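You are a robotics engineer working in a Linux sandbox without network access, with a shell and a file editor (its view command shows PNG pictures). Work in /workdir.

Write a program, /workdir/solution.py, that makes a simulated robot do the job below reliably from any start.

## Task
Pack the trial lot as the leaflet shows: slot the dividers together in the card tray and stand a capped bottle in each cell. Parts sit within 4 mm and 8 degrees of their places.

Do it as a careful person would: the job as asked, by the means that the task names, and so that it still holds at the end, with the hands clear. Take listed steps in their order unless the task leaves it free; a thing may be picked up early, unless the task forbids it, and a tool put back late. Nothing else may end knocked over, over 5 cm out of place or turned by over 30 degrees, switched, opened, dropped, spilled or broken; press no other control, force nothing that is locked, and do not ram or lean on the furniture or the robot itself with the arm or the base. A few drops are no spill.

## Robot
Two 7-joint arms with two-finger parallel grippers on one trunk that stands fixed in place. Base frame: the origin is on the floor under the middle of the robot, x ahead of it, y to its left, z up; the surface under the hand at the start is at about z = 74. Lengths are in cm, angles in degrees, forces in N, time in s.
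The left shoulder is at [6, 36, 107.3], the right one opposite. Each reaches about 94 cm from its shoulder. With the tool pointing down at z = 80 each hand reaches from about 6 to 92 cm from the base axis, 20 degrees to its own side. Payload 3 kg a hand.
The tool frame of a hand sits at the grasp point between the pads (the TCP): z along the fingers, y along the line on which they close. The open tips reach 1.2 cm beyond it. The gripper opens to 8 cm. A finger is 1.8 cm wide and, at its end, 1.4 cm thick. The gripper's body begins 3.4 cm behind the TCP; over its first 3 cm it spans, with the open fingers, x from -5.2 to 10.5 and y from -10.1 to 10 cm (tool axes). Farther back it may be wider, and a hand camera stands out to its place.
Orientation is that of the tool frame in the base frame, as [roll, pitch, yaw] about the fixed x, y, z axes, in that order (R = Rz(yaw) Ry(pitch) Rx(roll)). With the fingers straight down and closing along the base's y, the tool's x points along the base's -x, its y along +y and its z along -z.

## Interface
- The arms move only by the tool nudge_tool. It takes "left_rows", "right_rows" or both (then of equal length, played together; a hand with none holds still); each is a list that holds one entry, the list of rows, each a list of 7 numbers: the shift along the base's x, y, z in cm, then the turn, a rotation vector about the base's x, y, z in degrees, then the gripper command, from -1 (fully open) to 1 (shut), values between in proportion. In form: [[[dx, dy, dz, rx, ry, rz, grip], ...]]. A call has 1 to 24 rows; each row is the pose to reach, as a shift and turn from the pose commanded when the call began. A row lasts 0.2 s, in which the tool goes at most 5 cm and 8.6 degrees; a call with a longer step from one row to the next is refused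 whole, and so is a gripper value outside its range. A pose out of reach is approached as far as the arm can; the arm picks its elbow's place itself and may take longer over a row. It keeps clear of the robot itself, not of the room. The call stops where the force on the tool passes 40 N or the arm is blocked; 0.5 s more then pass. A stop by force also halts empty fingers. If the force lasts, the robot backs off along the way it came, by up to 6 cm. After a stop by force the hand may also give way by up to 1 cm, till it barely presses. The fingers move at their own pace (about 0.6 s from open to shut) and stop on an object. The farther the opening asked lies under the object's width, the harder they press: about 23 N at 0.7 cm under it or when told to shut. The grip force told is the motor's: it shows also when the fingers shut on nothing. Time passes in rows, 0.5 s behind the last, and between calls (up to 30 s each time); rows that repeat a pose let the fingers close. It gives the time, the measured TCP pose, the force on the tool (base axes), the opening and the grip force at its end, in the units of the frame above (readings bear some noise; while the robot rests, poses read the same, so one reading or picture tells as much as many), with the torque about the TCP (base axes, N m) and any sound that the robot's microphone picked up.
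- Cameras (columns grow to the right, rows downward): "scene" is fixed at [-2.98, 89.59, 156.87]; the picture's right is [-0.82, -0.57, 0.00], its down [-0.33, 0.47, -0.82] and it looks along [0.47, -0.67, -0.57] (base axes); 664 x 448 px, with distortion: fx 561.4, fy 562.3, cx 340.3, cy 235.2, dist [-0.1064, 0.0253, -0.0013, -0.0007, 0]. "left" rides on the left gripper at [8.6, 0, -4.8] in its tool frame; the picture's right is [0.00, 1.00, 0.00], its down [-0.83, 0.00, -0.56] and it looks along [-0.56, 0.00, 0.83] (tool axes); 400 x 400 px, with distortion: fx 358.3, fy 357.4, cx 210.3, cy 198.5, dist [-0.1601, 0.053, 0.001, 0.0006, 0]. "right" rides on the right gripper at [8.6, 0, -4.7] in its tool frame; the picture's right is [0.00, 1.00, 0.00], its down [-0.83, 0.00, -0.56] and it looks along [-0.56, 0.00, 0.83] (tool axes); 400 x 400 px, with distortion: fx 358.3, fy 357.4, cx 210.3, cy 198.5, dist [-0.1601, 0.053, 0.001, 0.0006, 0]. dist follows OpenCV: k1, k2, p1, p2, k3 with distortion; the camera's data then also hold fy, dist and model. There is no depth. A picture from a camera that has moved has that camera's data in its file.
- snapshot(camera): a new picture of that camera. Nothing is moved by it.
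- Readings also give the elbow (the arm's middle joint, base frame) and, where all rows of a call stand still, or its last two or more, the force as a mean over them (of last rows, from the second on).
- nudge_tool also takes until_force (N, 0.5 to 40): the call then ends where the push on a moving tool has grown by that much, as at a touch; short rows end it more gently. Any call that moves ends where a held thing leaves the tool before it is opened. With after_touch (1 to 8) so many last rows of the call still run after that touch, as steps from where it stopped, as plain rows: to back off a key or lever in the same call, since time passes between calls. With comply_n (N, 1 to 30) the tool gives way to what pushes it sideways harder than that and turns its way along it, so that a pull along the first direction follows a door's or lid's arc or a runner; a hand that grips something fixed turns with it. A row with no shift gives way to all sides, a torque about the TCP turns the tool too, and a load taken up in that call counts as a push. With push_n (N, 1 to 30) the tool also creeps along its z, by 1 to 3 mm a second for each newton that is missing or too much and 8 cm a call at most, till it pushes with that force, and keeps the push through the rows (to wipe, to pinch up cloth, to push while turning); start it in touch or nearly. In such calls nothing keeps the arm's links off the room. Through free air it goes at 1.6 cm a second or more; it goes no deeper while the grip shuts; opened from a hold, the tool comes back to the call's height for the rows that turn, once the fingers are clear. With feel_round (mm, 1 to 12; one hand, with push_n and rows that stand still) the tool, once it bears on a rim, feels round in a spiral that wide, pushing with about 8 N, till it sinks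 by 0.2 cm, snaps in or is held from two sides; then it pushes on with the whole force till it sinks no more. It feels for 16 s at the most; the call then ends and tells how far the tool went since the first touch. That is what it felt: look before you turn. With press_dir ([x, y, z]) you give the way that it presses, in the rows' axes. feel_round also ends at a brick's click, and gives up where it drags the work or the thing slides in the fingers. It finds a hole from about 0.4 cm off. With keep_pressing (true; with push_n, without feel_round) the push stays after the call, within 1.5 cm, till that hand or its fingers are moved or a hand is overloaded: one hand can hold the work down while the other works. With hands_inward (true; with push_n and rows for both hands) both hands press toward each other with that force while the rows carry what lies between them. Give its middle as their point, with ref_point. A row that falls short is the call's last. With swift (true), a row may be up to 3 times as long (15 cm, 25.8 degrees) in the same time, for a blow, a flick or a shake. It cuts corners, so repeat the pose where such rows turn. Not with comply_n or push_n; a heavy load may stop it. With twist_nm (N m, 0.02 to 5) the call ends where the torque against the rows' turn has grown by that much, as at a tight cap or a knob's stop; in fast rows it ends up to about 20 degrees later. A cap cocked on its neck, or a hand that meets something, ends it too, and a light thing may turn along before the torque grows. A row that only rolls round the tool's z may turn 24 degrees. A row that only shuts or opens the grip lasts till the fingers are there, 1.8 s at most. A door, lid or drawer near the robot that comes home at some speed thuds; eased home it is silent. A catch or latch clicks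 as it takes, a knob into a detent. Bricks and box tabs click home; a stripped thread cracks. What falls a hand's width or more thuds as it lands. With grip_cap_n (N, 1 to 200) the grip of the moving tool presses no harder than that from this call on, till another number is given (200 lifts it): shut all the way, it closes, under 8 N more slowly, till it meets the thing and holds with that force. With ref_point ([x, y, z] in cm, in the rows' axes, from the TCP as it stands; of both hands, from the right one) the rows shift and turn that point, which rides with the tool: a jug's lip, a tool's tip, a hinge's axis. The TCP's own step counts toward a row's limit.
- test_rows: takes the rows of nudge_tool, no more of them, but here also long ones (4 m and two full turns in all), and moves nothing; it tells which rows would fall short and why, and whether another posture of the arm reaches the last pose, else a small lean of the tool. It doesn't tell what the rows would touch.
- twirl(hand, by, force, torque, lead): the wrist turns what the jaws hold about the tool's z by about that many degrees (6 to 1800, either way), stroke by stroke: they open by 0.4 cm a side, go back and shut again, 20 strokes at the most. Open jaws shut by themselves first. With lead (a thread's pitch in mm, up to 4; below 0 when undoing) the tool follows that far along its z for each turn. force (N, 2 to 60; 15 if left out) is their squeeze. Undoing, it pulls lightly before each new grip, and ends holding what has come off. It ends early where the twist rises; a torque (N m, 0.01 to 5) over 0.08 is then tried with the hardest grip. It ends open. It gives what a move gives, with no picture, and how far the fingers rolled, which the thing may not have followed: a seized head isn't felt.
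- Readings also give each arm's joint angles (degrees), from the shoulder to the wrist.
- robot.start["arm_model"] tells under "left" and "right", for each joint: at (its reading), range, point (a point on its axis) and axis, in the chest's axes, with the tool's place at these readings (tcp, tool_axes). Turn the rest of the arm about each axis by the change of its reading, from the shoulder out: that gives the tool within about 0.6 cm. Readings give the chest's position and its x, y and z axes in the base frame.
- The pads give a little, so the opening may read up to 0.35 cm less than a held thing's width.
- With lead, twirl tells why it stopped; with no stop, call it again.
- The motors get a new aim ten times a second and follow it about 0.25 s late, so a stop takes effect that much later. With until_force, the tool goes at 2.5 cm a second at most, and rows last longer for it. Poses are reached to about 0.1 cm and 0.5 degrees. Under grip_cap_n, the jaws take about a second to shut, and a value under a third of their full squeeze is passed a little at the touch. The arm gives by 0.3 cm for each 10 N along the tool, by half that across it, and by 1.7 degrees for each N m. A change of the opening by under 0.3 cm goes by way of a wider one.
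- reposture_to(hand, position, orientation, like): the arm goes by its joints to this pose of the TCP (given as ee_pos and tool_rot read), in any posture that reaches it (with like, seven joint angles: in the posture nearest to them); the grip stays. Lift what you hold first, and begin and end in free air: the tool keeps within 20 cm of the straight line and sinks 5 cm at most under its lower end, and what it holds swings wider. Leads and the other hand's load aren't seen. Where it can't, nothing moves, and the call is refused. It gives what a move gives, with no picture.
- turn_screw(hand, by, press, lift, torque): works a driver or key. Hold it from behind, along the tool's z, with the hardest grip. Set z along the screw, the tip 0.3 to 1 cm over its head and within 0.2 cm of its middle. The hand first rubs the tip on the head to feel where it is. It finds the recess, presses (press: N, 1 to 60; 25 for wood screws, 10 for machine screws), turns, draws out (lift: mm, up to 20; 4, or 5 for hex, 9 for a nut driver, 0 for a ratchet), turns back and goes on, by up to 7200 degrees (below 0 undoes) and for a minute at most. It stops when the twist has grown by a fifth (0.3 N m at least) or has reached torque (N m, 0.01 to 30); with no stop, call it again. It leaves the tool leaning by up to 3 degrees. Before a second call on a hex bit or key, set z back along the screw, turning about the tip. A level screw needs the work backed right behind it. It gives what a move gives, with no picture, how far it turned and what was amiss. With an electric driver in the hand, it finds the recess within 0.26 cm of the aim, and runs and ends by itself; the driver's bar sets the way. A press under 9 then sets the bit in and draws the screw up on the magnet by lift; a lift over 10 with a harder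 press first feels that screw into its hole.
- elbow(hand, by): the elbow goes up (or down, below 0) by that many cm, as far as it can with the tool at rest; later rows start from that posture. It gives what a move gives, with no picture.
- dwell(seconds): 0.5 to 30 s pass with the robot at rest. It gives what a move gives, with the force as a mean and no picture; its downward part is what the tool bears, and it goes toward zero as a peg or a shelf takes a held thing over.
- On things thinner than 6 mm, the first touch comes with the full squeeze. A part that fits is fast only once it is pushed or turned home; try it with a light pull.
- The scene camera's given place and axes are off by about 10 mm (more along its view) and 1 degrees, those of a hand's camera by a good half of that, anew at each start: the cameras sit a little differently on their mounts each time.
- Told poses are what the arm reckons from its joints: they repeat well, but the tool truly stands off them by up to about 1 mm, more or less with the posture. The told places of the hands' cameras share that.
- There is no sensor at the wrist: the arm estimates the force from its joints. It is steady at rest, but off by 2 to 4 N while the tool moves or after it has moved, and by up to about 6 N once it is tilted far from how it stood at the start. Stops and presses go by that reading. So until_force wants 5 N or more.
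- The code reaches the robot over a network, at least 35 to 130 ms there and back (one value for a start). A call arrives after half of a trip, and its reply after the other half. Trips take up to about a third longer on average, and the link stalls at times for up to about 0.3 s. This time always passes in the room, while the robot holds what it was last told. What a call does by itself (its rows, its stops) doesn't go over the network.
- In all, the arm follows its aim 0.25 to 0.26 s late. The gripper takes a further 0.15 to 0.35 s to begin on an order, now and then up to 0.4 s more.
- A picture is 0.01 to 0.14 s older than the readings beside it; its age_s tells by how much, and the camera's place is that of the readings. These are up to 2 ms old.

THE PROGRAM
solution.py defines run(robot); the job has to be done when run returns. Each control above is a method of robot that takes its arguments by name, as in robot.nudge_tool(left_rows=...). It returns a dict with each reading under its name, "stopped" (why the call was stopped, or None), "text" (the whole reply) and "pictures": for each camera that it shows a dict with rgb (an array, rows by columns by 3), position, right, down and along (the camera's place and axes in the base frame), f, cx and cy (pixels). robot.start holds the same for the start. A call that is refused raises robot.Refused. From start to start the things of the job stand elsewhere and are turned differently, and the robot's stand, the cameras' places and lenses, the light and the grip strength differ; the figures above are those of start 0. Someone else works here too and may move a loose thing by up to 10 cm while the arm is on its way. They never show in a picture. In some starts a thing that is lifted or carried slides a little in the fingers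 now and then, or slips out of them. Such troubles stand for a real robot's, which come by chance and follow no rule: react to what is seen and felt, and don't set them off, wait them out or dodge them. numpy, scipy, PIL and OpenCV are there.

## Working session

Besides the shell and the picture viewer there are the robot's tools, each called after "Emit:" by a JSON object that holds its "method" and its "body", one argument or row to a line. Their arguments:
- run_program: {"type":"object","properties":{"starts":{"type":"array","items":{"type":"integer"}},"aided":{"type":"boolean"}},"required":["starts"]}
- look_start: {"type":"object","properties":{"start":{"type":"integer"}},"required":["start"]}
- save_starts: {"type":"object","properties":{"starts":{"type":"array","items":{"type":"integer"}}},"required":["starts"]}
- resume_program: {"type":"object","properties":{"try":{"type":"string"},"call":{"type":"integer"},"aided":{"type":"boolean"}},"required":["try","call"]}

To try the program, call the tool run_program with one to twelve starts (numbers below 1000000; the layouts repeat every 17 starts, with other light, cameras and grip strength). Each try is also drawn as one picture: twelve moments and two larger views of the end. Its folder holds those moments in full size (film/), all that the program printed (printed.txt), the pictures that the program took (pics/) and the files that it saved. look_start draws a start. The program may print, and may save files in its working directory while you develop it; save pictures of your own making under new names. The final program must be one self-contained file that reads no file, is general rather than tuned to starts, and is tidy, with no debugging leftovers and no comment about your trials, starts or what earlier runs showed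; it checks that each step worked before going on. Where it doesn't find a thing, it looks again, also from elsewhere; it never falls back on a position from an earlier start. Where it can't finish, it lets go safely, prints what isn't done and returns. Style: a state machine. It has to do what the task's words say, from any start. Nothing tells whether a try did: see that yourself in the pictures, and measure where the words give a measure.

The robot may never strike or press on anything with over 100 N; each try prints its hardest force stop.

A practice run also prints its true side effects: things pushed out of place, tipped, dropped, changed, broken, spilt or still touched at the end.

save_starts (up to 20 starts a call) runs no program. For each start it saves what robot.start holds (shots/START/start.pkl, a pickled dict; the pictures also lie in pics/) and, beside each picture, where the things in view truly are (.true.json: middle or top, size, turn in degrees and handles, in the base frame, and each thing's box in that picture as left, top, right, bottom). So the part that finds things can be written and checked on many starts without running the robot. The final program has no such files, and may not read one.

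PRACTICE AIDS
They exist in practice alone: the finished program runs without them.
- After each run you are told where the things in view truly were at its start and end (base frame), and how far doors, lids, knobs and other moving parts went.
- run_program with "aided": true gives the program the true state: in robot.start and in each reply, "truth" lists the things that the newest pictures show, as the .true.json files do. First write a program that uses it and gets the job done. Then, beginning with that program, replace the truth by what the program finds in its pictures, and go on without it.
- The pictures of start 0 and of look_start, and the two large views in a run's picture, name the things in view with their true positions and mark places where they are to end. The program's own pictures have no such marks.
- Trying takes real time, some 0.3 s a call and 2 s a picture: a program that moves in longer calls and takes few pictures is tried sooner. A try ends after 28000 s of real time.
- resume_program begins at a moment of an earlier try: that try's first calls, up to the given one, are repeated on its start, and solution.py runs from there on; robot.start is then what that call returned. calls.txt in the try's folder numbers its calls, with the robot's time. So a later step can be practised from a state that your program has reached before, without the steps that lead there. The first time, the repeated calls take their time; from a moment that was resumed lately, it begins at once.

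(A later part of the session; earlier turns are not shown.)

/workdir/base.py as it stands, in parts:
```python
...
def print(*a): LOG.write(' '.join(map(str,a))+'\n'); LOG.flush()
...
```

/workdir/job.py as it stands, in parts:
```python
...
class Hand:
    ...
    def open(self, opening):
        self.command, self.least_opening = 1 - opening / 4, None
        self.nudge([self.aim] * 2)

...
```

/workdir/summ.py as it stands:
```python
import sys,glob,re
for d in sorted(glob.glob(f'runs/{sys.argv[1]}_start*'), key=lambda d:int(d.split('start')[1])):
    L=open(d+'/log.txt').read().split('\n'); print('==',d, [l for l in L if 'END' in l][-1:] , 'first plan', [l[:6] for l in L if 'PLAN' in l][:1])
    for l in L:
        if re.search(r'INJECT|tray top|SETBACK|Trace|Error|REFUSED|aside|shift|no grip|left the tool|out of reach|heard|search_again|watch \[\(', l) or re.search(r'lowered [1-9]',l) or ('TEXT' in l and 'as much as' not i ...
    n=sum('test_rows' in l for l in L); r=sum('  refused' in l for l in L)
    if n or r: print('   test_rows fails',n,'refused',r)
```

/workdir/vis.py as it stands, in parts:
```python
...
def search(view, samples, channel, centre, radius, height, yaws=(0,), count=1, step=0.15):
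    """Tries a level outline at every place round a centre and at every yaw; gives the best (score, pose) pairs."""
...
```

Emit:
{"method": "run_program", "body": {
  "starts": [5,8,2,4,10,11,13,15],
  "aided": true
}}

```text
start 5: the program ran to its end; ended at 1058 s after 710 calls; force stops 0; side effects: none; picture: runs/016_start5/film.png
truly, at the start (base frame, cm): card tray middle [58.9, 5.7, 77.4], turned -95.0 degrees; short divider middle [61.1, 32.9, 77.7], turned -61.0 degrees; short divider middle [64.3, 34.6, 77.7], turned -61.0 degrees; short divider middle [67.4, 36.4, 77.7], turned -61.0 degrees; long divider middle [70.6, 38.2, 77.7], turned -61.0 degrees; long divider middle [73.7, 39.9, 77.7], turned -61.0 degrees; capped bottle middle [48.9, -36.8, 78.4], turned -27.0 degrees; capped bottle middle [49.7, -16.7, 78.4], turned 157.0 degrees; capped bottle middle [42.1, -8.5, 78.4], turned 75.0 degrees; capped bottle middle [40.7, 1.3, 78.4], turned -104.0 degrees; capped bottle middle [66.6, -28.3, 78.4], turned 52.0 degrees; capped bottle middle [57.6, -33.9, 78.4], turned -9.0 degrees; capped bottle middle [73.7, 5.5, 78.5], turned -34.0 degrees; capped bottle middle [48.7, -46.7, 78.4], turned 163.0 degrees; capped bottle middle [86.4, -30.3, 78.4], turned 41.0 degrees; capped bottle middle [44.3, -25.2, 78.4], turned 37.0 degrees
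truly, at the end (base frame, cm): card tray middle [59.0, 5.8, 77.4], turned -94.0 degrees; short divider middle [59.4, 11.1, 77.5], turned -4.0 degrees; short divider middle [59.0, 5.8, 77.5], turned 176.0 degrees; short divider middle [58.7, 0.6, 77.5], turned -4.0 degrees; long divider middle [56.4, 6.0, 77.5], turned -94.0 degrees; long divider middle [61.7, 5.7, 77.5], turned -94.0 degrees; capped bottle middle [53.7, 3.7, 79.0], turned 1.0 degrees; capped bottle middle [53.9, 9.0, 79.0], turned 158.0 degrees; capped bottle middle [59.6, 13.6, 79.0], turned 97.0 degrees; capped bottle middle [54.4, 13.9, 79.0], turned -103.0 degrees; capped bottle middle [63.8, -2.3, 79.0], turned 52.0 degrees; capped bottle middle [58.5, -2.0, 79.0], turned -9.0 degrees; capped bottle middle [59.2, 8.3, 79.0], turned -47.0 degrees; capped bottle middle [58.9, 3.3, 79.0], turned -174.0 degrees; capped bottle middle [64.5, 8.2, 79.0], turned 64.0 degrees; capped bottle middle [78.8, 5.3, 76.4], turned -134.0 degrees
Not done, as no part for the next seat was found within reach. Still to be packed: bottle.

start 8: the program ran to its end; ended at 808 s after 575 calls; force stops 0; side effects: none; picture: runs/016_start8/film.png
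truly, at the start (base frame, cm): card tray middle [60.8, 9.5, 77.4], turned -113.0 degrees; short divider middle [51.5, 33.8, 77.7], turned -57.0 degrees; short divider middle [54.5, 35.8, 77.7], turned -57.0 degrees; long divider middle [57.5, 37.7, 77.7], turned -57.0 degrees; long divider middle [60.5, 39.7, 77.7], turned -57.0 degrees; capped bottle middle [40.2, 11.8, 78.4], turned -82.0 degrees; capped bottle middle [45.3, -30.4, 78.4], turned 151.0 degrees; capped bottle middle [61.9, -28.1, 78.4], turned -88.0 degrees; capped bottle middle [48.9, -16.4, 78.4], turned 33.0 degrees; capped bottle middle [59.7, -20.2, 78.4], turned 155.0 degrees; capped bottle middle [51.9, -40.9, 78.4], turned 61.0 degrees; capped bottle middle [56.7, -10.1, 78.6], turned 176.0 degrees; capped bottle middle [42.4, -44.8, 78.4], turned 6.0 degrees; capped bottle middle [70.7, -39.4, 78.4], turned -23.0 degrees; capped bottle middle [76.9, -13.3, 78.4], turned 31.0 degrees; capped bottle middle [69.3, -28.2, 78.4], turned 0.0 degrees
truly, at the end (base frame, cm): card tray middle [60.8, 9.5, 77.4], turned -113.0 degrees; short divider middle [48.5, 31.8, 77.7], turned -57.0 degrees; short divider middle [58.0, 9.7, 77.5], turned -113.0 degrees; short divider middle [63.4, 8.7, 77.5], turned -113.0 degrees; long divider middle [57.5, 37.7, 77.7], turned -57.0 degrees; long divider middle [60.5, 39.6, 77.7], turned -57.0 degrees; capped bottle middle [40.2, 11.8, 78.4], turned -82.0 degrees; capped bottle middle [45.3, -30.4, 78.4], turned 151.0 degrees; capped bottle middle [61.9, -28.1, 78.4], turned -88.0 degrees; capped bottle middle [48.9, -16.4, 78.4], turned 33.0 degrees; capped bottle middle [59.7, -20.2, 78.4], turned 155.0 degrees; capped bottle middle [51.9, -40.9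, 78.4], turned 61.0 degrees; capped bottle middle [56.7, -10.1, 78.6], turned 176.0 degrees; capped bottle middle [42.4, -44.8, 78.4], turned 6.0 degrees; capped bottle middle [70.7, -39.4, 78.4], turned -23.0 degrees; capped bottle middle [76.9, -13.3, 78.4], turned 31.0 degrees
Not done, as a part is not where it was seen. Still to be packed: short, short, short, bottle, bottle, bottle, bottle, bottle, bottle, bottle, bottle, bottle, bottle, bottle, bottle.

start 2: the program ran to its end; ended at 1243 s after 813 calls; force stops 0; side effects: none; picture: runs/016_start2/film.png
truly, at the start (base frame, cm): card tray middle [80.8, 5.2, 77.4], turned -89.0 degrees; short divider middle [63.8, 30.9, 77.7], turned -82.0 degrees; short divider middle [67.3, 31.4, 77.7], turned -82.0 degrees; short divider middle [70.9, 31.9, 77.7], turned -82.0 degrees; long divider middle [74.5, 32.4, 77.7], turned -82.0 degrees; long divider middle [78.0, 32.9, 77.7], turned -82.0 degrees; capped bottle middle [86.4, -15.4, 78.4], turned 55.0 degrees; capped bottle middle [54.1, -39.1, 78.4], turned 151.0 degrees; capped bottle middle [74.7, -30.5, 78.4], turned -26.0 degrees; capped bottle middle [52.4, -11.1, 78.4], turned 164.0 degrees; capped bottle middle [83.4, -38.4, 78.4], turned 142.0 degrees; capped bottle middle [65.0, -48.4, 78.4], turned -88.0 degrees; capped bottle middle [63.9, -7.1, 78.6], turned -103.0 degrees; capped bottle middle [73.3, -22.8, 78.4], turned 75.0 degrees; capped bottle middle [67.4, -39.8, 78.4], turned 146.0 degrees; capped bottle middle [64.2, 5.3, 78.6], turned -20.0 degrees
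truly, at the end (base frame, cm): card tray middle [78.0, 5.4, 77.4], turned -89.0 degrees; short divider middle [78.1, 0.2, 77.5], turned -178.0 degrees; short divider middle [78.0, 5.4, 77.5], turned 1.0 degrees; short divider middle [77.9, 10.6, 77.5], turned 1.0 degrees; long divider middle [75.4, 5.3, 77.5], turned -89.0 degrees; long divider middle [80.6, 5.5, 77.5], turned -89.0 degrees; capped bottle middle [78.0, 8.2, 79.0], turned 100.0 degrees; capped bottle middle [72.8, 8.0, 79.0], turned 173.0 degrees; capped bottle middle [78.2, -2.5, 79.0], turned -4.0 degrees; capped bottle middle [83.2, 13.3, 79.0], turned -174.0 degrees; capped bottle middle [83.3, 2.9, 79.0], turned 164.0 degrees; capped bottle middle [78.1, 2.8, 79.0], turned -66.0 degrees; capped bottle middle [83.3, 8.1, 79.0], turned -103.0 degrees; capped bottle middle [83.5, -2.2, 79.0], turned 75.0 degrees; capped bottle middle [73.0, 2.7, 79.0], turned 169.0 degrees; capped bottle middle [78.0, 13.3, 79.0], turned -20.0 degrees
The five dividers and twelve bottles are in the tray.

start 4: the program ran to its end; ended at 574 s after 431 calls; force stops 0; side effects: none; picture: runs/016_start4/film.png
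truly, at the start (base frame, cm): card tray middle [51.7, 0.5, 77.4], turned -120.0 degrees; short divider middle [34.2, 28.3, 77.7], turned -83.0 degrees; short divider middle [37.8, 28.8, 77.7], turned -83.0 degrees; short divider middle [41.3, 29.2, 77.7], turned -83.0 degrees; long divider middle [44.9, 29.7, 77.7], turned -83.0 degrees; long divider middle [48.5, 30.1, 77.7], turned -83.0 degrees; capped bottle middle [43.9, -25.2, 78.4], turned -134.0 degrees; capped bottle middle [33.8, -35.2, 78.4], turned -71.0 degrees; capped bottle middle [32.0, -12.5, 78.4], turned 161.0 degrees; capped bottle middle [62.4, -32.1, 78.4], turned 61.0 degrees; capped bottle middle [34.2, -25.9, 78.4], turned -169.0 degrees; capped bottle middle [53.8, -18.4, 78.6], turned 9.0 degrees; capped bottle middle [63.9, -47.3, 78.4], turned 134.0 degrees; capped bottle middle [54.9, -40.0, 78.4], turned -111.0 degrees; capped bottle middle [35.2, -44.0, 78.4], turned -55.0 degrees; capped bottle middle [81.3, -32.8, 78.4], turned -161.0 degrees
truly, at the end (base frame, cm): card tray middle [51.7, 0.5, 77.4], turned -120.0 degrees; short divider middle [34.2, 28.3, 77.7], turned -83.0 degrees; short divider middle [37.8, 28.8, 77.7], turned -83.0 degrees; short divider middle [41.3, 29.2, 77.7], turned -83.0 degrees; long divider middle [44.9, 29.8, 77.7], turned -83.0 degrees; long divider middle [54.0, -0.9, 77.5], turned -120.0 degrees; capped bottle middle [40.8, -55.2, 78.4], turned -88.0 degrees; capped bottle middle [43.9, -25.2, 78.4], turned -134.0 degrees; capped bottle middle [33.8, -35.2, 78.4], turned -71.0 degrees; capped bottle middle [32.0, -12.5, 78.4], turned 161.0 degrees; capped bottle middle [62.4, -32.1, 78.4], turned 61.0 degrees; capped bottle middle [34.2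, -25.9, 78.4], turned -169.0 degrees; capped bottle middle [53.8, -18.4, 78.6], turned 9.0 degrees; capped bottle middle [63.9, -47.3, 78.4], turned 134.0 degrees; capped bottle middle [54.9, -40.0, 78.4], turned -111.0 degrees; capped bottle middle [35.2, -44.0, 78.4], turned -55.0 degrees
Not done, as no part for the next seat was found within reach. Still to be packed: long, short, short, short, bottle, bottle, bottle, bottle, bottle, bottle, bottle, bottle, bottle, bottle, bottle, bottle.

start 10: the program ran to its end; ended at 1360 s after 920 calls; force stops 0; side effects: lot bottle0 on the floor; picture: runs/016_start10/film.png
truly, at the start (base frame, cm): card tray middle [63.0, 6.4, 77.4], turned 93.0 degrees; short divider middle [47.5, 30.8, 77.7], turned -63.0 degrees; short divider middle [50.7, 32.4, 77.7], turned -63.0 degrees; short divider middle [53.9, 34.1, 77.7], turned -63.0 degrees; long divider middle [57.1, 35.7, 77.7], turned -63.0 degrees; long divider middle [60.4, 37.3, 77.7], turned -63.0 degrees; capped bottle middle [40.1, 14.3, 78.4], turned -120.0 degrees; capped bottle middle [55.0, -23.8, 78.4], turned 132.0 degrees; capped bottle middle [45.6, -23.2, 78.4], turned 32.0 degrees; capped bottle middle [77.1, -4.1, 78.4], turned -77.0 degrees; capped bottle middle [65.1, -19.2, 78.4], turned -22.0 degrees; capped bottle middle [48.7, -0.2, 78.6], turned -76.0 degrees; capped bottle middle [54.7, -13.1, 78.5], turned 91.0 degrees; capped bottle middle [89.0, -18.4, 78.4], turned 101.0 degrees; capped bottle middle [64.1, -29.9, 78.4], turned 94.0 degrees; capped bottle middle [44.9, -13.2, 78.4], turned 68.0 degrees
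truly, at the end (base frame, cm): card tray middle [63.4, 6.3, 77.4], turned 94.0 degrees; short divider middle [63.8, 1.1, 77.5], turned 4.0 degrees; short divider middle [63.5, 6.3, 77.5], turned -176.0 degrees; short divider middle [63.2, 11.5, 77.5], turned 4.0 degrees; long divider middle [60.9, 6.1, 77.5], turned -86.0 degrees; long divider middle [66.1, 6.4, 77.5], turned -86.0 degrees; capped bottle middle [42.4, 29.6, 4.4], turned 5.0 degrees; capped bottle middle [63.7, 3.6, 79.0], turned 131.0 degrees; capped bottle middle [63.4, 8.9, 79.0], turned 32.0 degrees; capped bottle middle [63.1, 13.9, 79.0], turned -92.0 degrees; capped bottle middle [68.5, 9.3, 79.0], turned -23.0 degrees; capped bottle middle [57.8, 13.8, 79.0], turned -54.0 degrees; capped bottle middle [58.5, 3.4, 79.0], turned 91.0 degrees; capped bottle middle [68.2, 14.5, 79.0], turned 101.0 degrees; capped bottle middle [68.9, 4.1, 79.0], turned 117.0 degrees; capped bottle middle [58.1, 8.5, 79.0], turned 69.0 degrees
Not done, as no part for the next seat was found within reach. Still to be packed: bottle.

start 11: the program ran to its end; ended at 860 s after 554 calls; force stops 0; side effects: none; picture: runs/016_start11/film.png
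truly, at the start (base frame, cm): card tray middle [59.8, 17.2, 77.4], turned 15.0 degrees; short divider middle [54.6, 46.7, 77.7], turned -126.0 degrees; short divider middle [57.5, 44.6, 77.7], turned -126.0 degrees; short divider middle [60.4, 42.5, 77.7], turned -126.0 degrees; long divider middle [63.3, 40.3, 77.7], turned -126.0 degrees; long divider middle [66.2, 38.2, 77.7], turned -126.0 degrees; capped bottle middle [79.9, 1.0, 78.4], turned -177.0 degrees; capped bottle middle [62.4, -23.3, 78.4], turned 21.0 degrees; capped bottle middle [44.7, -15.0, 78.4], turned 124.0 degrees; capped bottle middle [58.8, -1.6, 78.6], turned -18.0 degrees; capped bottle middle [48.8, -35.7, 78.4], turned 87.0 degrees; capped bottle middle [47.1, -4.3, 78.4], turned 164.0 degrees; capped bottle middle [60.0, -37.3, 78.4], turned 10.0 degrees; capped bottle middle [77.4, -15.0, 78.4], turned -167.0 degrees; capped bottle middle [85.6, -21.1, 78.4], turned 59.0 degrees; capped bottle middle [67.2, -5.2, 78.6], turned -24.0 degrees
truly, at the end (base frame, cm): card tray middle [59.9, 17.5, 77.4], turned 15.0 degrees; short divider middle [54.8, 16.1, 77.5], turned 105.0 degrees; short divider middle [59.9, 17.5, 77.5], turned 107.0 degrees; short divider middle [65.0, 18.9, 77.5], turned -74.0 degrees; long divider middle [59.2, 20.1, 77.5], turned -165.0 degrees; long divider middle [60.6, 15.0, 77.5], turned -165.0 degrees; capped bottle middle [57.2, 16.9, 79.0], turned -153.0 degrees; capped bottle middle [62.5, 18.3, 79.0], turned 43.0 degrees; capped bottle middle [52.4, 15.5, 79.0], turned 124.0 degrees; capped bottle middle [66.1, 24.6, 79.0], turned 5.0 degrees; capped bottle middle [53.8, 10.4, 79.0], turned 109.0 degrees; capped bottle middle [67.5, 19.5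, 79.0], turned 134.0 degrees; capped bottle middle [58.9, 11.9, 79.0], turned 55.0 degrees; capped bottle middle [64.0, 13.3, 79.0], turned -145.0 degrees; capped bottle middle [61.2, 23.4, 79.0], turned 82.0 degrees; capped bottle middle [69.0, 14.5, 79.0], turned 0.0 degrees
The five dividers and twelve bottles are in the tray.

start 13: the program ran to its end; ended at 1179 s after 769 calls; force stops 0; side effects: none; picture: runs/016_start13/film.png
truly, at the start (base frame, cm): card tray middle [45.0, -3.3, 77.4], turned -7.0 degrees; short divider middle [41.9, 26.0, 77.7], turned -70.0 degrees; short divider middle [45.3, 27.2, 77.7], turned -70.0 degrees; short divider middle [48.7, 28.5, 77.7], turned -70.0 degrees; long divider middle [52.1, 29.7, 77.7], turned -70.0 degrees; long divider middle [55.4, 31.0, 77.7], turned -70.0 degrees; capped bottle middle [52.6, -17.5, 78.6], turned 150.0 degrees; capped bottle middle [43.5, -17.7, 78.6], turned -90.0 degrees; capped bottle middle [54.7, -33.4, 78.4], turned -147.0 degrees; capped bottle middle [70.4, -29.2, 78.4], turned 133.0 degrees; capped bottle middle [54.1, -45.3, 78.4], turned 159.0 degrees; capped bottle middle [33.2, -25.4, 78.4], turned -1.0 degrees; capped bottle middle [68.3, -5.3, 78.4], turned 68.0 degrees; capped bottle middle [66.9, -46.0, 78.4], turned -8.0 degrees; capped bottle middle [36.7, -34.5, 78.4], turned -15.0 degrees; capped bottle middle [65.8, 3.7, 78.4], turned -12.0 degrees
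truly, at the end (base frame, cm): card tray middle [44.9, -3.3, 77.4], turned -8.0 degrees; short divider middle [39.8, -2.6, 77.5], turned -99.0 degrees; short divider middle [44.9, -3.3, 77.5], turned -98.0 degrees; short divider middle [50.1, -4.1, 77.5], turned -99.0 degrees; long divider middle [45.3, -0.7, 77.5], turned -8.0 degrees; long divider middle [44.5, -5.9, 77.5], turned -8.0 degrees; capped bottle middle [43.2, 2.1, 79.0], turned 148.0 degrees; capped bottle middle [37.0, -2.3, 79.0], turned -89.0 degrees; capped bottle middle [42.4, -2.9, 79.0], turned -155.0 degrees; capped bottle middle [47.5, -3.6, 79.0], turned 134.0 degrees; capped bottle middle [41.7, -8.1, 79.0], turned -179.0 degrees; capped bottle middle [38.1, 2.8, 79.0], turned 3.0 degrees; capped bottle middle [53.5, 0.8, 79.0], turned 68.0 degrees; capped bottle middle [46.8, -8.8, 79.0], turned 15.0 degrees; capped bottle middle [52.0, -9.7, 79.0], turned 7.0 degrees; capped bottle middle [52.7, -4.5, 79.0], turned -24.0 degrees
The five dividers and twelve bottles are in the tray.

start 15: the program ran to its end; ended at 1255 s after 803 calls; force stops 0; side effects: none; picture: runs/016_start15/film.png
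truly, at the start (base frame, cm): card tray middle [64.0, -10.0, 77.4], turned -90.0 degrees; short divider middle [48.8, 24.6, 77.7], turned -92.0 degrees; short divider middle [52.4, 24.5, 77.7], turned -92.0 degrees; short divider middle [56.0, 24.3, 77.7], turned -92.0 degrees; long divider middle [59.6, 24.2, 77.7], turned -92.0 degrees; long divider middle [63.2, 24.1, 77.7], turned -92.0 degrees; capped bottle middle [50.7, -9.9, 78.6], turned 23.0 degrees; capped bottle middle [49.4, -44.6, 78.4], turned -120.0 degrees; capped bottle middle [53.6, -30.9, 78.4], turned -172.0 degrees; capped bottle middle [79.0, 0.8, 78.5], turned -118.0 degrees; capped bottle middle [46.2, -32.5, 78.4], turned 167.0 degrees; capped bottle middle [65.9, -60.6, 78.4], turned -35.0 degrees; capped bottle middle [60.6, -36.9, 78.4], turned -173.0 degrees; capped bottle middle [87.5, -34.9, 78.4], turned -35.0 degrees; capped bottle middle [67.4, -29.1, 78.4], turned -118.0 degrees; capped bottle middle [51.1, -23.7, 78.6], turned -73.0 degrees
truly, at the end (base frame, cm): card tray middle [64.4, -10.0, 77.4], turned -90.0 degrees; short divider middle [64.4, -15.3, 77.5], turned 179.0 degrees; short divider middle [64.5, -10.0, 77.5], turned 0.0 degrees; short divider middle [64.5, -4.8, 77.5], turned 179.0 degrees; long divider middle [61.8, -10.0, 77.5], turned -90.0 degrees; long divider middle [67.1, -10.1, 77.5], turned -90.0 degrees; capped bottle middle [64.6, -2.3, 79.0], turned 37.0 degrees; capped bottle middle [64.6, -7.3, 79.0], turned -102.0 degrees; capped bottle middle [59.2, -17.7, 79.0], turned 166.0 degrees; capped bottle middle [69.8, -2.4, 79.0], turned -119.0 degrees; capped bottle middle [59.3, -12.5, 79.0], turned -150.0 degrees; capped bottle middle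 [59.3, -7.4, 79.0], turned -35.0 degrees; capped bottle middle [69.8, -7.4, 79.0], turned -174.0 degrees; capped bottle middle [64.5, -17.8, 79.0], turned -35.0 degrees; capped bottle middle [64.4, -12.5, 79.0], turned -102.0 degrees; capped bottle middle [59.3, -2.1, 79.0], turned 78.0 degrees
The five dividers and twelve bottles are in the tray.
```

```bash
cd /workdir && python3 summ.py 016 | grep -v 'watch \[' | cut -c1-190 | awk '/^==/{n=0} {n++; if(n<22) print}'
```

```text
== runs/016_start2 ['1243.1 END real 1623 cpu 71 setbacks 7 trouble None'] first plan [' 151.1']
    122.9 shift [-3. -0. -0.] left [80.6 16.  79.6  1.3 -0.   0. ]
    196.7 INJECT offset (0, -0.7, 0)
    201.6   lowered 6.02 [ 0.   -0.03  5.87 -0.03 -0.1  -0.1 ]
    203.8 SETBACK put_back a part does not go into its place
    291.0 INJECT stand [-0.9 -5.4  0. ] -18
    297.1 SETBACK find_moved a part is not where it was seen
    394.6 STATE search_again
    452.4   tray top []
    473.4 INJECT drop [1.2 4.9 0. ] [0.4 0.9 0. ]
    473.4 SETBACK find_lost parts keep slipping from the fingers
    501.9   tray top [([74.7, -3.5, 82.5], 86, 0.64, 329, '<err [10.79  3.64  3.94] tilt 0>')]
    510.2 PLAN 6 right bottle aside-lay [0.6 0.  0. ] [74.6, -3.4, 83.1, 162.0, 3.9, 0.0] [57.9, -14.6, 76.9, 45.0, -0.0, 0.0]
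    563.9   tray top []
    769.0 INJECT drop [-1.5  5.   0. ] [-0.  0.  0.]
    769.0 SETBACK find_lost parts keep slipping from the fingers
    804.6   tray top [([72.6, 1.0, 82.4], 69, 0.68, 385, '<err [-5.5  -1.76  3.38] tilt 0>')]
    804.6 PLAN 12 left bottle aside-stand [0.  0.  3.7] [72.8, -2.4, 83.7, -82.4, 13.8, 11.2] [62.9, 0.4, 82.1, -45.0, -55.0, 0.0]
    832.9     TEXT left [ 62.9   0.4  88.5 -45.  -54.8  -0.1] [1.0, -0.7, 1.4] 3.98 ['left hand out of reach, approached as far as the arm can: row 5 (row 5: joint 6 at its end (1 is at the 
    832.9 Traceback (most recent call last):
       short = hand.feel_to(shifted(place, -0.15 * UP))
== runs/016_start4 [' 573.5 END real 986 cpu 46 setbacks 2 trouble no part for the next seat was found within reach'] first plan [' 231.0']
    168.4 STATE search_again
    263.9 INJECT tray [-3.3 -5.1  0. ] 9
    281.7 SETBACK put_back the tray is not where it was seen
    335.5     TEXT left [ 44.8  29.8  87.3 -83.2  -0.2  -0. ] [1.4, 0.7, 0.7] 0.0 ['stopped in row 7 (left hand): the held thing left the tool; the commanded pose is now the measured one']
    335.5 SETBACK find_lost parts keep slipping from the fingers
    358.4 STATE search_again
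    410.0 STATE search_again
    462.1 STATE search_again
    515.3 STATE search_again
    567.2 STATE search_again
== runs/016_start5 ['1057.6 END real 1449 cpu 51 setbacks 5 trouble no part for the next seat was found within reach'] first plan [' 127.9']
    199.0 INJECT tray [-3.3  4.7  0. ] 8
    216.7 SETBACK put_back the tray is not where it was seen
    229.9   lowered 1.97 [ 0.12  0.05  1.82  0.08  0.2  -0.2 ]
    294.6 INJECT offset (0, 0.7, 0)
    304.3   lowered 3.02 [ 0.11 -0.01  2.86  0.09 -0.2   0.1 ]
    306.9 SETBACK put_back a part does not go into its place
    549.1 INJECT drop [3.  3.7 0. ] [-1.   0.2  0. ]
    549.1 SETBACK find_lost parts keep slipping from the fingers
    722.2 INJECT drop [-4.3 -7.2  0. ] [0. 0. 0.]
    722.2 SETBACK find_lost parts keep slipping from the fingers
    791.8 SETBACK find_moved a part is not where it was seen
    837.0 STATE search_again
    892.8 STATE search_again
    945.5 STATE search_again
    999.5 STATE search_again
   1052.0 STATE search_again
== runs/016_start8 [' 807.6 END real 1132 cpu 30 setbacks 31 trouble a part is not where it was seen'] first plan [' 126.2']
    126.2 INJECT stand [-5.9 -2.5  0. ] -6
    150.2 INJECT offset (-0.8, 0, 0)
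    215.3   lowered 6.08 [ 0.02 -0.04  5.93 -0.11 -0.3   0.2 ]
    217.4 SETBACK put_back a part does not go into its place
    248.1 SETBACK find_moved a part is not where it was seen
    268.6 SETBACK find_moved a part is not where it was seen
    286.4 SETBACK find_moved a part is not where it was seen
    301.9 SETBACK find_moved a part is not where it was seen
    321.6 SETBACK find_moved a part is not where it was seen
    344.1 SETBACK find_moved a part is not where it was seen
    359.4 SETBACK find_moved a part is not where it was seen
    379.4 SETBACK find_moved a part is not where it was seen
    401.9 SETBACK find_moved a part is not where it was seen
    417.4 SETBACK find_moved a part is not where it was seen
    437.1 SETBACK find_moved a part is not where it was seen
    459.5 SETBACK find_moved a part is not where it was seen
    475.1 SETBACK find_moved a part is not where it was seen
    494.8 SETBACK find_moved a part is not where it was seen
    517.3 SETBACK find_moved a part is not where it was seen
    532.8 SETBACK find_moved a part is not where it was seen
== runs/016_start10 ['1359.5 END real 1681 cpu 70 setbacks 6 trouble no part for the next seat was found within reach'] first plan [' 129.4']
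    129.4 INJECT tray [-0.   4.9  0. ] -9
    153.2 SETBACK put_back the tray is not where it was seen
    295.4 INJECT offset (0.8, 0, 0)
    304.0   lowered 4.42 [ 0.02  0.03  4.27 -0.03 -0.2   0.  ]
    306.4 SETBACK put_back a part does not go into its place
    460.4 INJECT drop [5.1 4.7 0. ] [-0.8  0.6  0. ]
    460.4 SETBACK find_lost parts keep slipping from the fingers
    498.7   tray top [([64.6, 9.2, 82.3], 59, 0.77, 449, '<err [ 0.08  0.02 -0.1 ] tilt 60>')]
    498.7 PLAN 6 left bottle aside-stand [-0.3  0.   4. ] [67.9, 9.4, 84.6, 9.6, 13.9, 10.3] [73.0, 26.5, 82.4, -22.5, -45.0, 0.0]
    628.5 INJECT drop [-0.4  0.6  0. ] [-0.3  1.   0. ]
    628.5 SETBACK find_lost parts keep slipping from the fingers
    666.4   tray top [([64.1, 2.1, 82.4], 71, 0.76, 407, '<err [-4.74 -1.96  3.37] tilt 0>')]
    666.4 PLAN 8 left bottle aside-stand [0.  0.  3.7] [64.2, -1.3, 83.6, -83.5, 32.3, 11.3] [68.4, -18.7, 82.1, -90.0, -38.0, 0.0]
    859.2     TEXT right [63.2 -6.  93.5 46.   0.3 -0.1] [1.8, 0.4, -1.0] 3.0 ['heard: thud', 'stopped in row 15 (right hand): the held thing left the tool; the commanded pose is now the mea
    859.2 SETBACK find_lost parts keep slipping from the fingers
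    941.2     TEXT left [ 40.   14.4  92.9 -41.4   0.    0.1] [0.0, -0.2, 0.0] 3.0 ['stopped in row 9 (left hand): the held thing left the tool; the commanded pose is now the measured one']
    941.2 SETBACK find_lost parts keep slipping from the fingers
    942.5     TEXT left [ 40.   14.4  93.5 -41.4   0.1   0.1] [0.1, 0.2, 0.1] 3.0 ['heard: thud, thud']
    956.2 STATE search_again
   1018.5   tray top []
== runs/016_start11 [' 860.4 END real 1312 cpu 42 setbacks 4 trouble None'] first plan [' 127.0']
    162.5 INJECT stand [-4.9 -7.   0. ] 13
    167.1 SETBACK find_moved a part is not where it was seen
    289.9 INJECT offset (0, -0.7, 0)
    299.4   lowered 3.02 [ 0.07 -0.07  2.87  0.18 -0.1  -0.  ]
    302.0 SETBACK put_back a part does not go into its place
    316.7   lowered 1.91 [ 0.06  0.01  1.76  0.01 -0.1  -0.2 ]
    413.4 INJECT drop [-2.7  0.   0. ] [-0.  0.  0.]
    413.4 SETBACK find_lost parts keep slipping from the fingers
    553.9 INJECT drop [-8.3  2.4  0. ] [0.2 1.  0. ]
    553.9 SETBACK find_lost parts keep slipping from the fingers
    583.1   tray top [([52.8, 15.7, 83.7], 39, 0.66, 255, '<err [-0.29 -0.24  0.21] tilt 34>')]
    583.1 PLAN 9 left bottle aside-stand [0.  0.  3.7] [55.0, 16.4, 86.6, 18.9, 39.3, 0.0] [54.9, -2.4, 82.1, -45.0, -0.0, 0.0]
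    844.2 INJECT tray [-3.5  8.2  0. ] -10
== runs/016_start13 ['1179.0 END real 1557 cpu 66 setbacks 7 trouble None'] first plan [' 125.7']
    125.7 INJECT stand [-4.5  2.8  0. ] 17
    138.6 SETBACK find_moved a part is not where it was seen
    255.6 INJECT offset (0, -0.7, 0)
    264.5   lowered 2.98 [ 0.06 -0.03  2.83  0.05  0.1  -0.1 ]
    267.1 SETBACK put_back a part does not go into its place
    471.0 SETBACK find_moved a part is not where it was seen
    486.9 STATE search_again
    589.4 INJECT drop [5.3 0.2 0. ] [-1.  -0.3  0. ]
    589.4 SETBACK find_lost parts keep slipping from the fingers
    627.1   tray top [([41.1, -1.8, 82.7], 47, 0.74, 257, '<err [-0.07  0.   -0.13] tilt 47>')]
    638.3 PLAN 9 right bottle aside-stand [0.  0.  3.7] [39.1, 0.1, 85.2, 120.2, 44.9, -17.4] [60.1, 11.5, 82.1, 67.5, -0.0, 0.0]
    702.4 INJECT drop [2.7 2.1 0. ] [-0.7 -0.7  0. ]
    702.4 SETBACK find_lost parts keep slipping from the fingers
    739.8   tray top [([41.5, -1.7, 83.5], 32, 0.73, 259, '<err [ 0.01  0.01 -0.13] tilt 32>')]
    751.2 PLAN 9 left bottle aside-stand [0.  0.  3.7] [40.9, 0.2, 86.6, -72.8, -31.8, 0.0] [59.9, 11.7, 82.1, -45.0, -0.0, 0.0]
    847.2     TEXT right [ 54.6 -33.4  90.1 104.8  -0.3   0. ] [0.3, 2.1, 1.1] 3.03 ['stopped in row 7 (right hand): the held thing left the tool; the commanded pose is now the measured one'
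    847.2 SETBACK find_lost parts keep slipping from the fingers
    862.5 STATE search_again
   1065.7 INJECT tray [-2.3  5.5  0. ] -4
   1084.9 SETBACK put_back the tray is not where it was seen
== runs/016_start15 ['1255.4 END real 1597 cpu 77 setbacks 8 trouble None'] first plan [' 128.6']
    166.6 INJECT tray [-5.9 -4.7  0. ] 9
    173.2 PLAN 1 right bottle aside-stand [0.  0.  3.7] [50.7, -9.9, 82.3, 76.3, -0.3, -0.4] [68.1, 5.3, 82.1, 67.5, -0.0, 0.0]
    247.6 INJECT stand [-0.9 -7.2  0. ] 3
    252.3 SETBACK find_moved a part is not where it was seen
    341.9 INJECT offset (0, 0.7, 0)
    352.0   lowered 2.97 [ 0.1  -0.02  2.82 -0.12 -0.2  -0.3 ]
    354.6 SETBACK put_back a part does not go into its place
    368.6   lowered 1.98 [ 0.12 -0.01  1.83 -0.06 -0.2  -0.2 ]
    458.3 INJECT drop [ 3.4 -6.6  0. ] [0. 0. 0.]
    458.3 SETBACK find_lost parts keep slipping from the fingers
    490.0   tray top [([68.8, -13.8, 82.4], 97, 0.77, 452, '<err [ 0.04  0.06 -0.09] tilt 98>')]
    490.0 PLAN 5 right bottle aside-stand [-0.3  0.   3.9] [65.1, -12.5, 82.3, 159.9, 41.8, 0.0] [54.0, 9.8, 82.3, 22.5, -55.0, 0.0]
    555.6 SETBACK find_moved a part is not where it was seen
    719.8     TEXT right [ 87.5 -34.9  90.7  44.6  -7.8  -0.4] [-0.3, 0.4, -0.6] 3.0 ['stopped in row 8 (right hand): the held thing left the tool; the commanded pose is now the measured one
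    719.8 SETBACK find_lost parts keep slipping from the fingers
    804.5     TEXT right [ 49.3 -44.7  91.   22.3   0.1  -0.1] [0.5, -0.8, -1.3] 2.98 ['stopped in row 8 (right hand): the held thing left the tool; the commanded pose is now the measured on
    804.5 SETBACK find_lost parts keep slipping from the fingers
    819.0 STATE search_again
    985.2 INJECT drop [-1.2  5.   0. ] [0.5 0.8 0. ]
    985.2 SETBACK find_lost parts keep slipping from the fingers
```

```bash
cd /workdir && awk '$1>=231 && $1<=360' runs/016_start4/log.txt | grep -v ' pic \|sitting' | cut -c1-210; grep -h 'left the tool' runs/*/log.txt | awk '{for(i=1;i<=NF;i++) if($i ~ /^\[.(stopped|heard)/) print $(i-1)}' | sort | uniq -c | sort -k2 | tr '\n' ';'
```

```text
 231.0 fit_tray 0.9 622 [-0.14 -0.08] -0.02 <err [-0.01  0.04 -0.  ] 0.1>
 231.0   watch [] loose 12 packed 0
 231.0 STATE draw_near
 231.0 STATE choose
 231.0 PLAN 0 left long seat [ 0.   0.  -0.9] [48.5, 30.2, 79.7, -82.9, -0.0, 0.0] [54.0, -0.8, 79.4, -119.9, -0.0, 0.0]
 231.0 STATE approach
 237.4   sight [0.96, 0.96] False [ 0.02 -0.02  0.  ] 0.0 <err [0.01 0.05 0.05] 0.0>
 239.4   sight [0.89, 0.89] False [ 0.   -0.03  0.  ] 0.0 <err [0.02 0.02 0.05] -0.0>
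 239.4 STATE grasp
 243.5   gripped 0.28 [ 0.01 -0.02  0.    0.1  -0.1   0.1 ]
 243.5 STATE lift
 246.5 STATE carry
 250.1   pads 1.0 [0. 0. 0.]
 250.1 fit_tray 0.95 226 [-0.06  0.02] -0.0 <err [-0.05 -0.   -0.  ] 0.0>
 250.1 STATE lower
 252.1   entry [0.05 0.05 8.01 0.15 0.1  0.2 ] <err [-0.01  0.03  0.06] 0.2>
 257.1     TEXT left [  54.    -0.8   79.6 -119.8    0.1    0.2] [1.5, 2.4, 0.2] 0.28 ["stopped in row 22 (left hand): the force on the tool changed by as much as was asked; the commanded pose now lies on the r
 258.3     TEXT left [  54.    -0.8   79.6 -119.8    0.1    0.2] [1.0, 2.8, 1.8] 0.28 ["stopped in row 3 (left hand): the force on the tool changed by as much as was asked; the commanded pose now lies on the ro
 258.3   lowered 0.3 [ 0.04 -0.01  0.15  0.15  0.1   0.2 ]
 258.3 STATE release
 261.9 STATE check_seat
 263.9 fit_tray 1.0 429 [-0.    0.02] 0.14 <err [-0.07 -0.   -0.  ] 0.2>
 263.9 STATE choose
 263.9 INJECT tray [-3.3 -5.1  0. ] 9
 263.9 PLAN 1 left long seat [ 0.   0.  -0.9] [44.9, 29.7, 79.7, -82.9, -0.0, 0.0] [45.9, -3.7, 79.4, -110.7, -0.0, 0.0]
 263.9 STATE approach
 268.6   sight [0.95, 0.95] False [-0.01 -0.02  0.  ] 0.0 <err [0.01 0.   0.05] 0.0>
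 270.6   sight [0.85, 0.85] False [ 0.05 -0.03  0.  ] 0.0 <err [ 0.06 -0.03  0.05] -0.0>
 270.6 STATE grasp
 274.9   gripped 0.28 [ 0.02  0.04 -0.02  0.07  0.   -0.  ]
 274.9 STATE lift
 277.9 STATE carry
 281.7   pads 1.0 [-0.    0.04  0.  ]
 281.7 fit_tray 0.1 28 [ 0.39 -0.03] 0.07 <err [-3.2  -4.78 -0.  ] 9.3>
 281.7 SETBACK put_back the tray is not where it was seen
 281.7 STATE put_back
 281.7 STATE carry
 285.7 STATE lower
 287.3   entry [ 0.06  0.04  8.08  0.27 -0.1  -0.1 ] <err [-0.03  0.04  0.03] 0.3>
 291.5     TEXT left [ 44.9  29.7  81.5 -82.7   0.   -0.1] [2.4, 2.5, 1.0] 0.28 ["stopped in row 18 (left hand): the force on the tool changed by as much as was asked; the commanded pose now lies on the row's l
 292.5     TEXT left [ 44.8  29.7  81.5 -82.7   0.   -0.1] [1.1, 1.1, -0.5] 0.28 ["stopped in row 2 (left hand): the force on the tool changed by as much as was asked; the commanded pose now lies on the row's l
 294.9   lowered 0.14 [-0.02  0.04 -0.02 -0.23 -0.1  -0.1 ]
 294.9 STATE release
 304.4 stand 0.97 0.95 [41.31 29.29 80.61] -83.0
 304.4   slid short 0.0 10 0.98 <err [-0.03  0.11  0.01] 0.0>
 304.4   slid short 0.0 11 0.98 <err [-0.06  0.05  0.01] 0.0>
 304.4   slid short -0.0 12 0.97 <err [0.01 0.09 0.01] 0.0>
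 304.4   slid long -0.0 12 0.98 <err [-0.04  0.04  0.01] -0.0>
 304.4 STATE check_tray
 316.6 fit_tray 0.93 792 [ 0.12 -0.05] 0.92 <err [-0.11  0.04 -0.  ] 0.2>
 316.6   watch [] loose 12 packed 0
 316.6 STATE draw_near
 316.6 STATE choose
 322.1 PLAN 1 left long seat [ 0.   0.  -0.9] [44.9, 29.7, 79.7, -83.0, -0.0, 0.0] [49.3, 1.8, 79.4, -119.8, -0.0, 0.0]
 322.1 STATE approach
 327.1   sight [0.98, 0.98] False [ 0.04 -0.01  0.  ] 0.0 <err [-0.01  0.04  0.01] -0.2>
 328.9   sight [0.93, 0.93] False [0.   0.01 0.  ] 0.0 <err [-0.01  0.05  0.01] -0.2>
 328.9 STATE grasp
 333.5   gripped 0.28 [ 0.02 -0.02 -0.03  0.08 -0.2   0.  ]
 333.5 STATE lift
 335.5     TEXT left [ 44.8  29.8  87.3 -83.2  -0.2  -0. ] [1.4, 0.7, 0.7] 0.0 ['stopped in row 7 (left hand): the held thing left the tool; the commanded pose is now the measured one']
 335.5 SETBACK find_lost parts keep slipping from the fingers
 335.5 STATE find_lost
 350.8   fallen [25.5 20.9 76.4] 89 0.42 47 [0.61 1.  ]
 350.8   fallen [25.5 20.9 76.4] 89 0.42 47 [0.61 1.  ]
 350.8   watch [] loose 12 packed 0
 350.8 STATE check_tray
 358.4 fit_tray 0.94 865 [ 0.02 -0.05] 0.02 <err [-0.06  0.03 -0.  ] 0.2>
 358.4   watch [] loose 12 packed 0
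 358.4 STATE draw_near
 358.4 STATE choose
 358.4 STATE search_again
      1 0.0;      2 2.96;      5 2.98;      2 2.99;     10 3.0;      3 3.01;      8 3.02;      1 3.03;      1 3.05;
```

```bash
cd /workdir && awk '$1>=126 && $1<=270' runs/016_start8/log.txt | grep -v ' pic \|STATE' | grep -v 'sitting \[0\.[0-3]' | cut -c1-180; python3 - <<'E'
import glob,re,numpy as np
S={}
for d in sorted(glob.glob('runs/01[2-6]_start*')):
    kind=None; k=0
    for l in open(d+'/log.txt'):
        w=l.split()
        if len(w)>4 and w[1]=='PLAN': kind=w[4]; k=0
        if len(w)>2 and w[1]=='sight' and kind in('long','short'):
            sh=max(eval(re.search(r'\[[^\]]*\]',l).group(0))); e=re.search(r'<err \[([^\]]*)\]',l)
            err=np.hypot(*list(map(float,e.group(1).split()))[:2]) if e else -1
            S.setdefault((kind,k,err<0.6),[]).append(sh); k+=1
for k,v in sorted(S.items()): print(k,len(v),np.percentile(v,[0,2,10,50,100]).round(2))
E
```

```text
 126.2 stand 0.97 0.97 [54.47 35.73 80.62] -57.1
 126.2   slid short 0.0 10 0.98 <err [ 0.03 -0.08  0.02] -0.1>
 126.2   slid short 0.0 14 0.96 <err [-0.05 -0.03  0.02] -0.1>
 126.2   slid short 0.0 11 0.98 <err [-0.03 -0.07  0.02] -0.1>
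 126.2   slid long 0.0 11 0.96 <err [-0.   -0.02  0.02] -0.1>
 126.2   slid long 0.0 11 0.96 <err [ 0.02 -0.06  0.02] -0.1>
 126.2   watch [] loose 12 packed 0
 126.2 leaflet 798 [[84.7, -6.7, 74.0], [93.0, 39.6, 101.0]] bottles 12
 126.2 INJECT stand [-5.9 -2.5  0. ] -6
 126.2 PLAN 0 left long seat [ 0.   0.  -0.9] [55.0, 36.6, 79.7, -62.9, -0.0, 0.0] [63.2, 8.4, 79.4, -113.0, -0.0, 0.0]
 137.4   sight [0.12, 0.67] False [-0.76 -0.41  0.  ] 0.0 <err [-3.25 -1.55  0.02] -0.4>
 139.3   sight [0.69, 0.69] False [-0.02 -0.01  0.  ] 0.0 <err [-3.27 -1.56  0.02] -0.2>
 143.8   gripped 0.28 [ 0.01 -0.03 -0.05  0.04 -0.3   0.1 ]
 150.2   pads 0.91 [ 0.   -0.02  0.  ]
 150.2 fit_tray 0.98 210 [-0.04  0.03] -0.03 <err [-0.05 -0.11 -0.  ] -0.0>
 150.2 INJECT offset (-0.8, 0, 0)
 152.1   entry [-0.07 -0.05  8.   -0.27  0.1  -0.2 ] <err [  5.91 -28.64   7.75] -56.3>
 157.3   lowered 0.23 [ 0.07 -0.01  0.07  0.23 -0.1  -0.2 ]
 163.5 fit_tray 0.99 412 [ 0.01 -0.02] 0.05 <err [-0.02 -0.11 -0.  ] 0.0>
 163.5   sitting [0.63, 0.63, 0.3] 125 [-0.16 -0.05  0.24] 0.8 0.1 <true [-5.72 29.23  0.25] tilt 0>
 163.5 PLAN 1 left long seat [ 0.   0.  -0.9] [51.8, 34.9, 79.7, -62.9, -0.0, 0.0] [58.4, 10.4, 79.4, -113.0, -0.0, 0.0]
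 168.0   sight [0.1, 0.67] False [-0.82 -0.44  0.  ] 0.0 <err [-6.51 -3.22  0.02] -0.4>
 169.9   sight [0.68, 0.68] False [0.02 0.01 0.  ] 0.0 <err [-6.49 -3.21  0.02] -0.2>
 174.6   gripped 0.28 [ 0.02  0.    0.01  0.15  0.3  -0.1 ]
 180.8   pads 1.0 [0. 0. 0.]
 180.8 fit_tray 0.77 224 [ 0.03 -0.03] 0.0 <err [ 0.02 -0.1  -0.  ] 0.0>
 182.7   entry [-0.    0.06  8.03  0.07  0.1   0.1 ] <err [  0.9  -27.2    7.78] -55.9>
 187.8   lowered 0.2 [ 0.03 -0.05  0.05  0.17  0.    0.  ]
 193.4 fit_tray 0.84 375 [-0.02 -0.01] -0.1 <err [ 0.02 -0.12 -0.  ] -0.1>
 193.4   sitting [0.69, 0.69, 0.3] 132 [-0.18  0.04  0.2 ] 0.8 -0.2 <true [-0.88 27.17  0.25] tilt 0>
 193.4 PLAN 2 left short seat [ 0.   0.  -0.9] [48.6, 33.3, 79.7, -62.9, -0.0, 0.0] [62.9, 14.2, 79.4, -23.1, -0.0, 0.0]
 198.1   sight [0.12, 0.91] False [-0.84 -0.44  0.  ] 0.0 <err [-0.63  0.93  0.02] -0.5>
 200.0   sight [0.82, 0.82] False [-0.01 -0.01  0.  ] 0.0 <err [-0.65  0.92  0.02] -0.2>
 204.3   gripped 0.28 [ 0.03  0.01 -0.01 -0.17  0.1  -0.1 ]
 210.3   pads 1.0 [ 0.   -0.06  0.  ]
 210.3 fit_tray 0.65 192 [0.03 0.  ] 0.08 <err [ 0.03 -0.09 -0.  ] 0.0>
 212.0   entry [ 0.01 -0.02  7.97 -0.22  0.2  -0.  ] <err [-1.01  0.43  0.02] -0.2>
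 214.1     TEXT left [ 63.   14.3  85.4 -23.1  -0.2   0.1] [-0.1, -0.8, 0.3] 0.28 ["stopped in row 7 (left hand): the force on the tool changed by as much as was asked; the command
 215.3     TEXT left [ 62.9  14.3  85.4 -23.1  -0.3   0.2] [-0.2, -1.6, 0.1] 0.28 ["stopped in row 3 (left hand): the force on the tool changed by as much as was asked; the command
 215.3   lowered 6.08 [ 0.02 -0.04  5.93 -0.11 -0.3   0.2 ]
 217.4 SETBACK put_back a part does not go into its place
 222.1   entry [-0.01 -0.01  7.95 -0.17  0.   -0.1 ] <err [-0.65  1.01 -0.03] 0.3>
 227.3   lowered 0.2 [ 0.06 -0.06  0.03  0.23  0.3   0.2 ]
 236.3 stand 0.58 0.38 [55.48 34.21 80.54] -57.3
 236.3 stand 0.58 0.43 [54.54 35.67 80.55] -57.2
 242.3 fit_tray 0.81 935 [-0.17 -0.05] -0.03 <err [ 0.01 -0.11 -0.  ] -0.0>
 242.3   watch [] loose 12 packed 0
 242.3 PLAN 2 left short seat [ 0.   0.  -0.9] [42.2, 30.0, 79.7, -62.9, -0.0, 0.0] [62.9, 14.2, 79.4, -203.0, -0.0, 0.0]
 248.1   sight [0.01, 0.01] False [-0.08 -0.04  0.  ] 0.0 <err [-6.39 -1.85  0.02] -5.9>
 248.1 SETBACK find_moved a part is not where it was seen
 254.4 stand 0.59 0.42 [54.53 35.65 80.57] -57.3
 254.4 stand 0.58 0.43 [54.53 35.65 80.57] -57.3
 259.4 PLAN 2 right short seat [ 0.   0.  -0.9] [42.2, 30.0, 79.7, 117.1, -0.0, 0.0] [62.9, 14.2, 79.4, 157.0, -0.0, 0.0]
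 268.6   sight [0.01, 0.01] False [-0.13 -0.07  0.  ] 0.0 <err [-6.43 -1.87  0.02] -5.8>
 268.6 SETBACK find_moved a part is not where it was seen
('long', 0, np.False_) 5 [0.02 0.02 0.04 0.08 0.67]
('long', 0, np.True_) 81 [0.81 0.93 0.94 0.97 1.  ]
('long', 1, np.False_) 2 [0.68 0.68 0.68 0.68 0.69]
('long', 1, np.True_) 81 [0.67 0.72 0.79 0.89 0.98]
('short', 0, np.False_) 39 [0.   0.   0.   0.01 0.91]
('short', 0, np.True_) 122 [0.84 0.87 0.93 0.98 1.  ]
('short', 1, np.False_) 4 [0.7  0.71 0.74 0.83 0.93]
('short', 1, np.True_) 122 [0.39 0.61 0.68 0.82 0.99]
```

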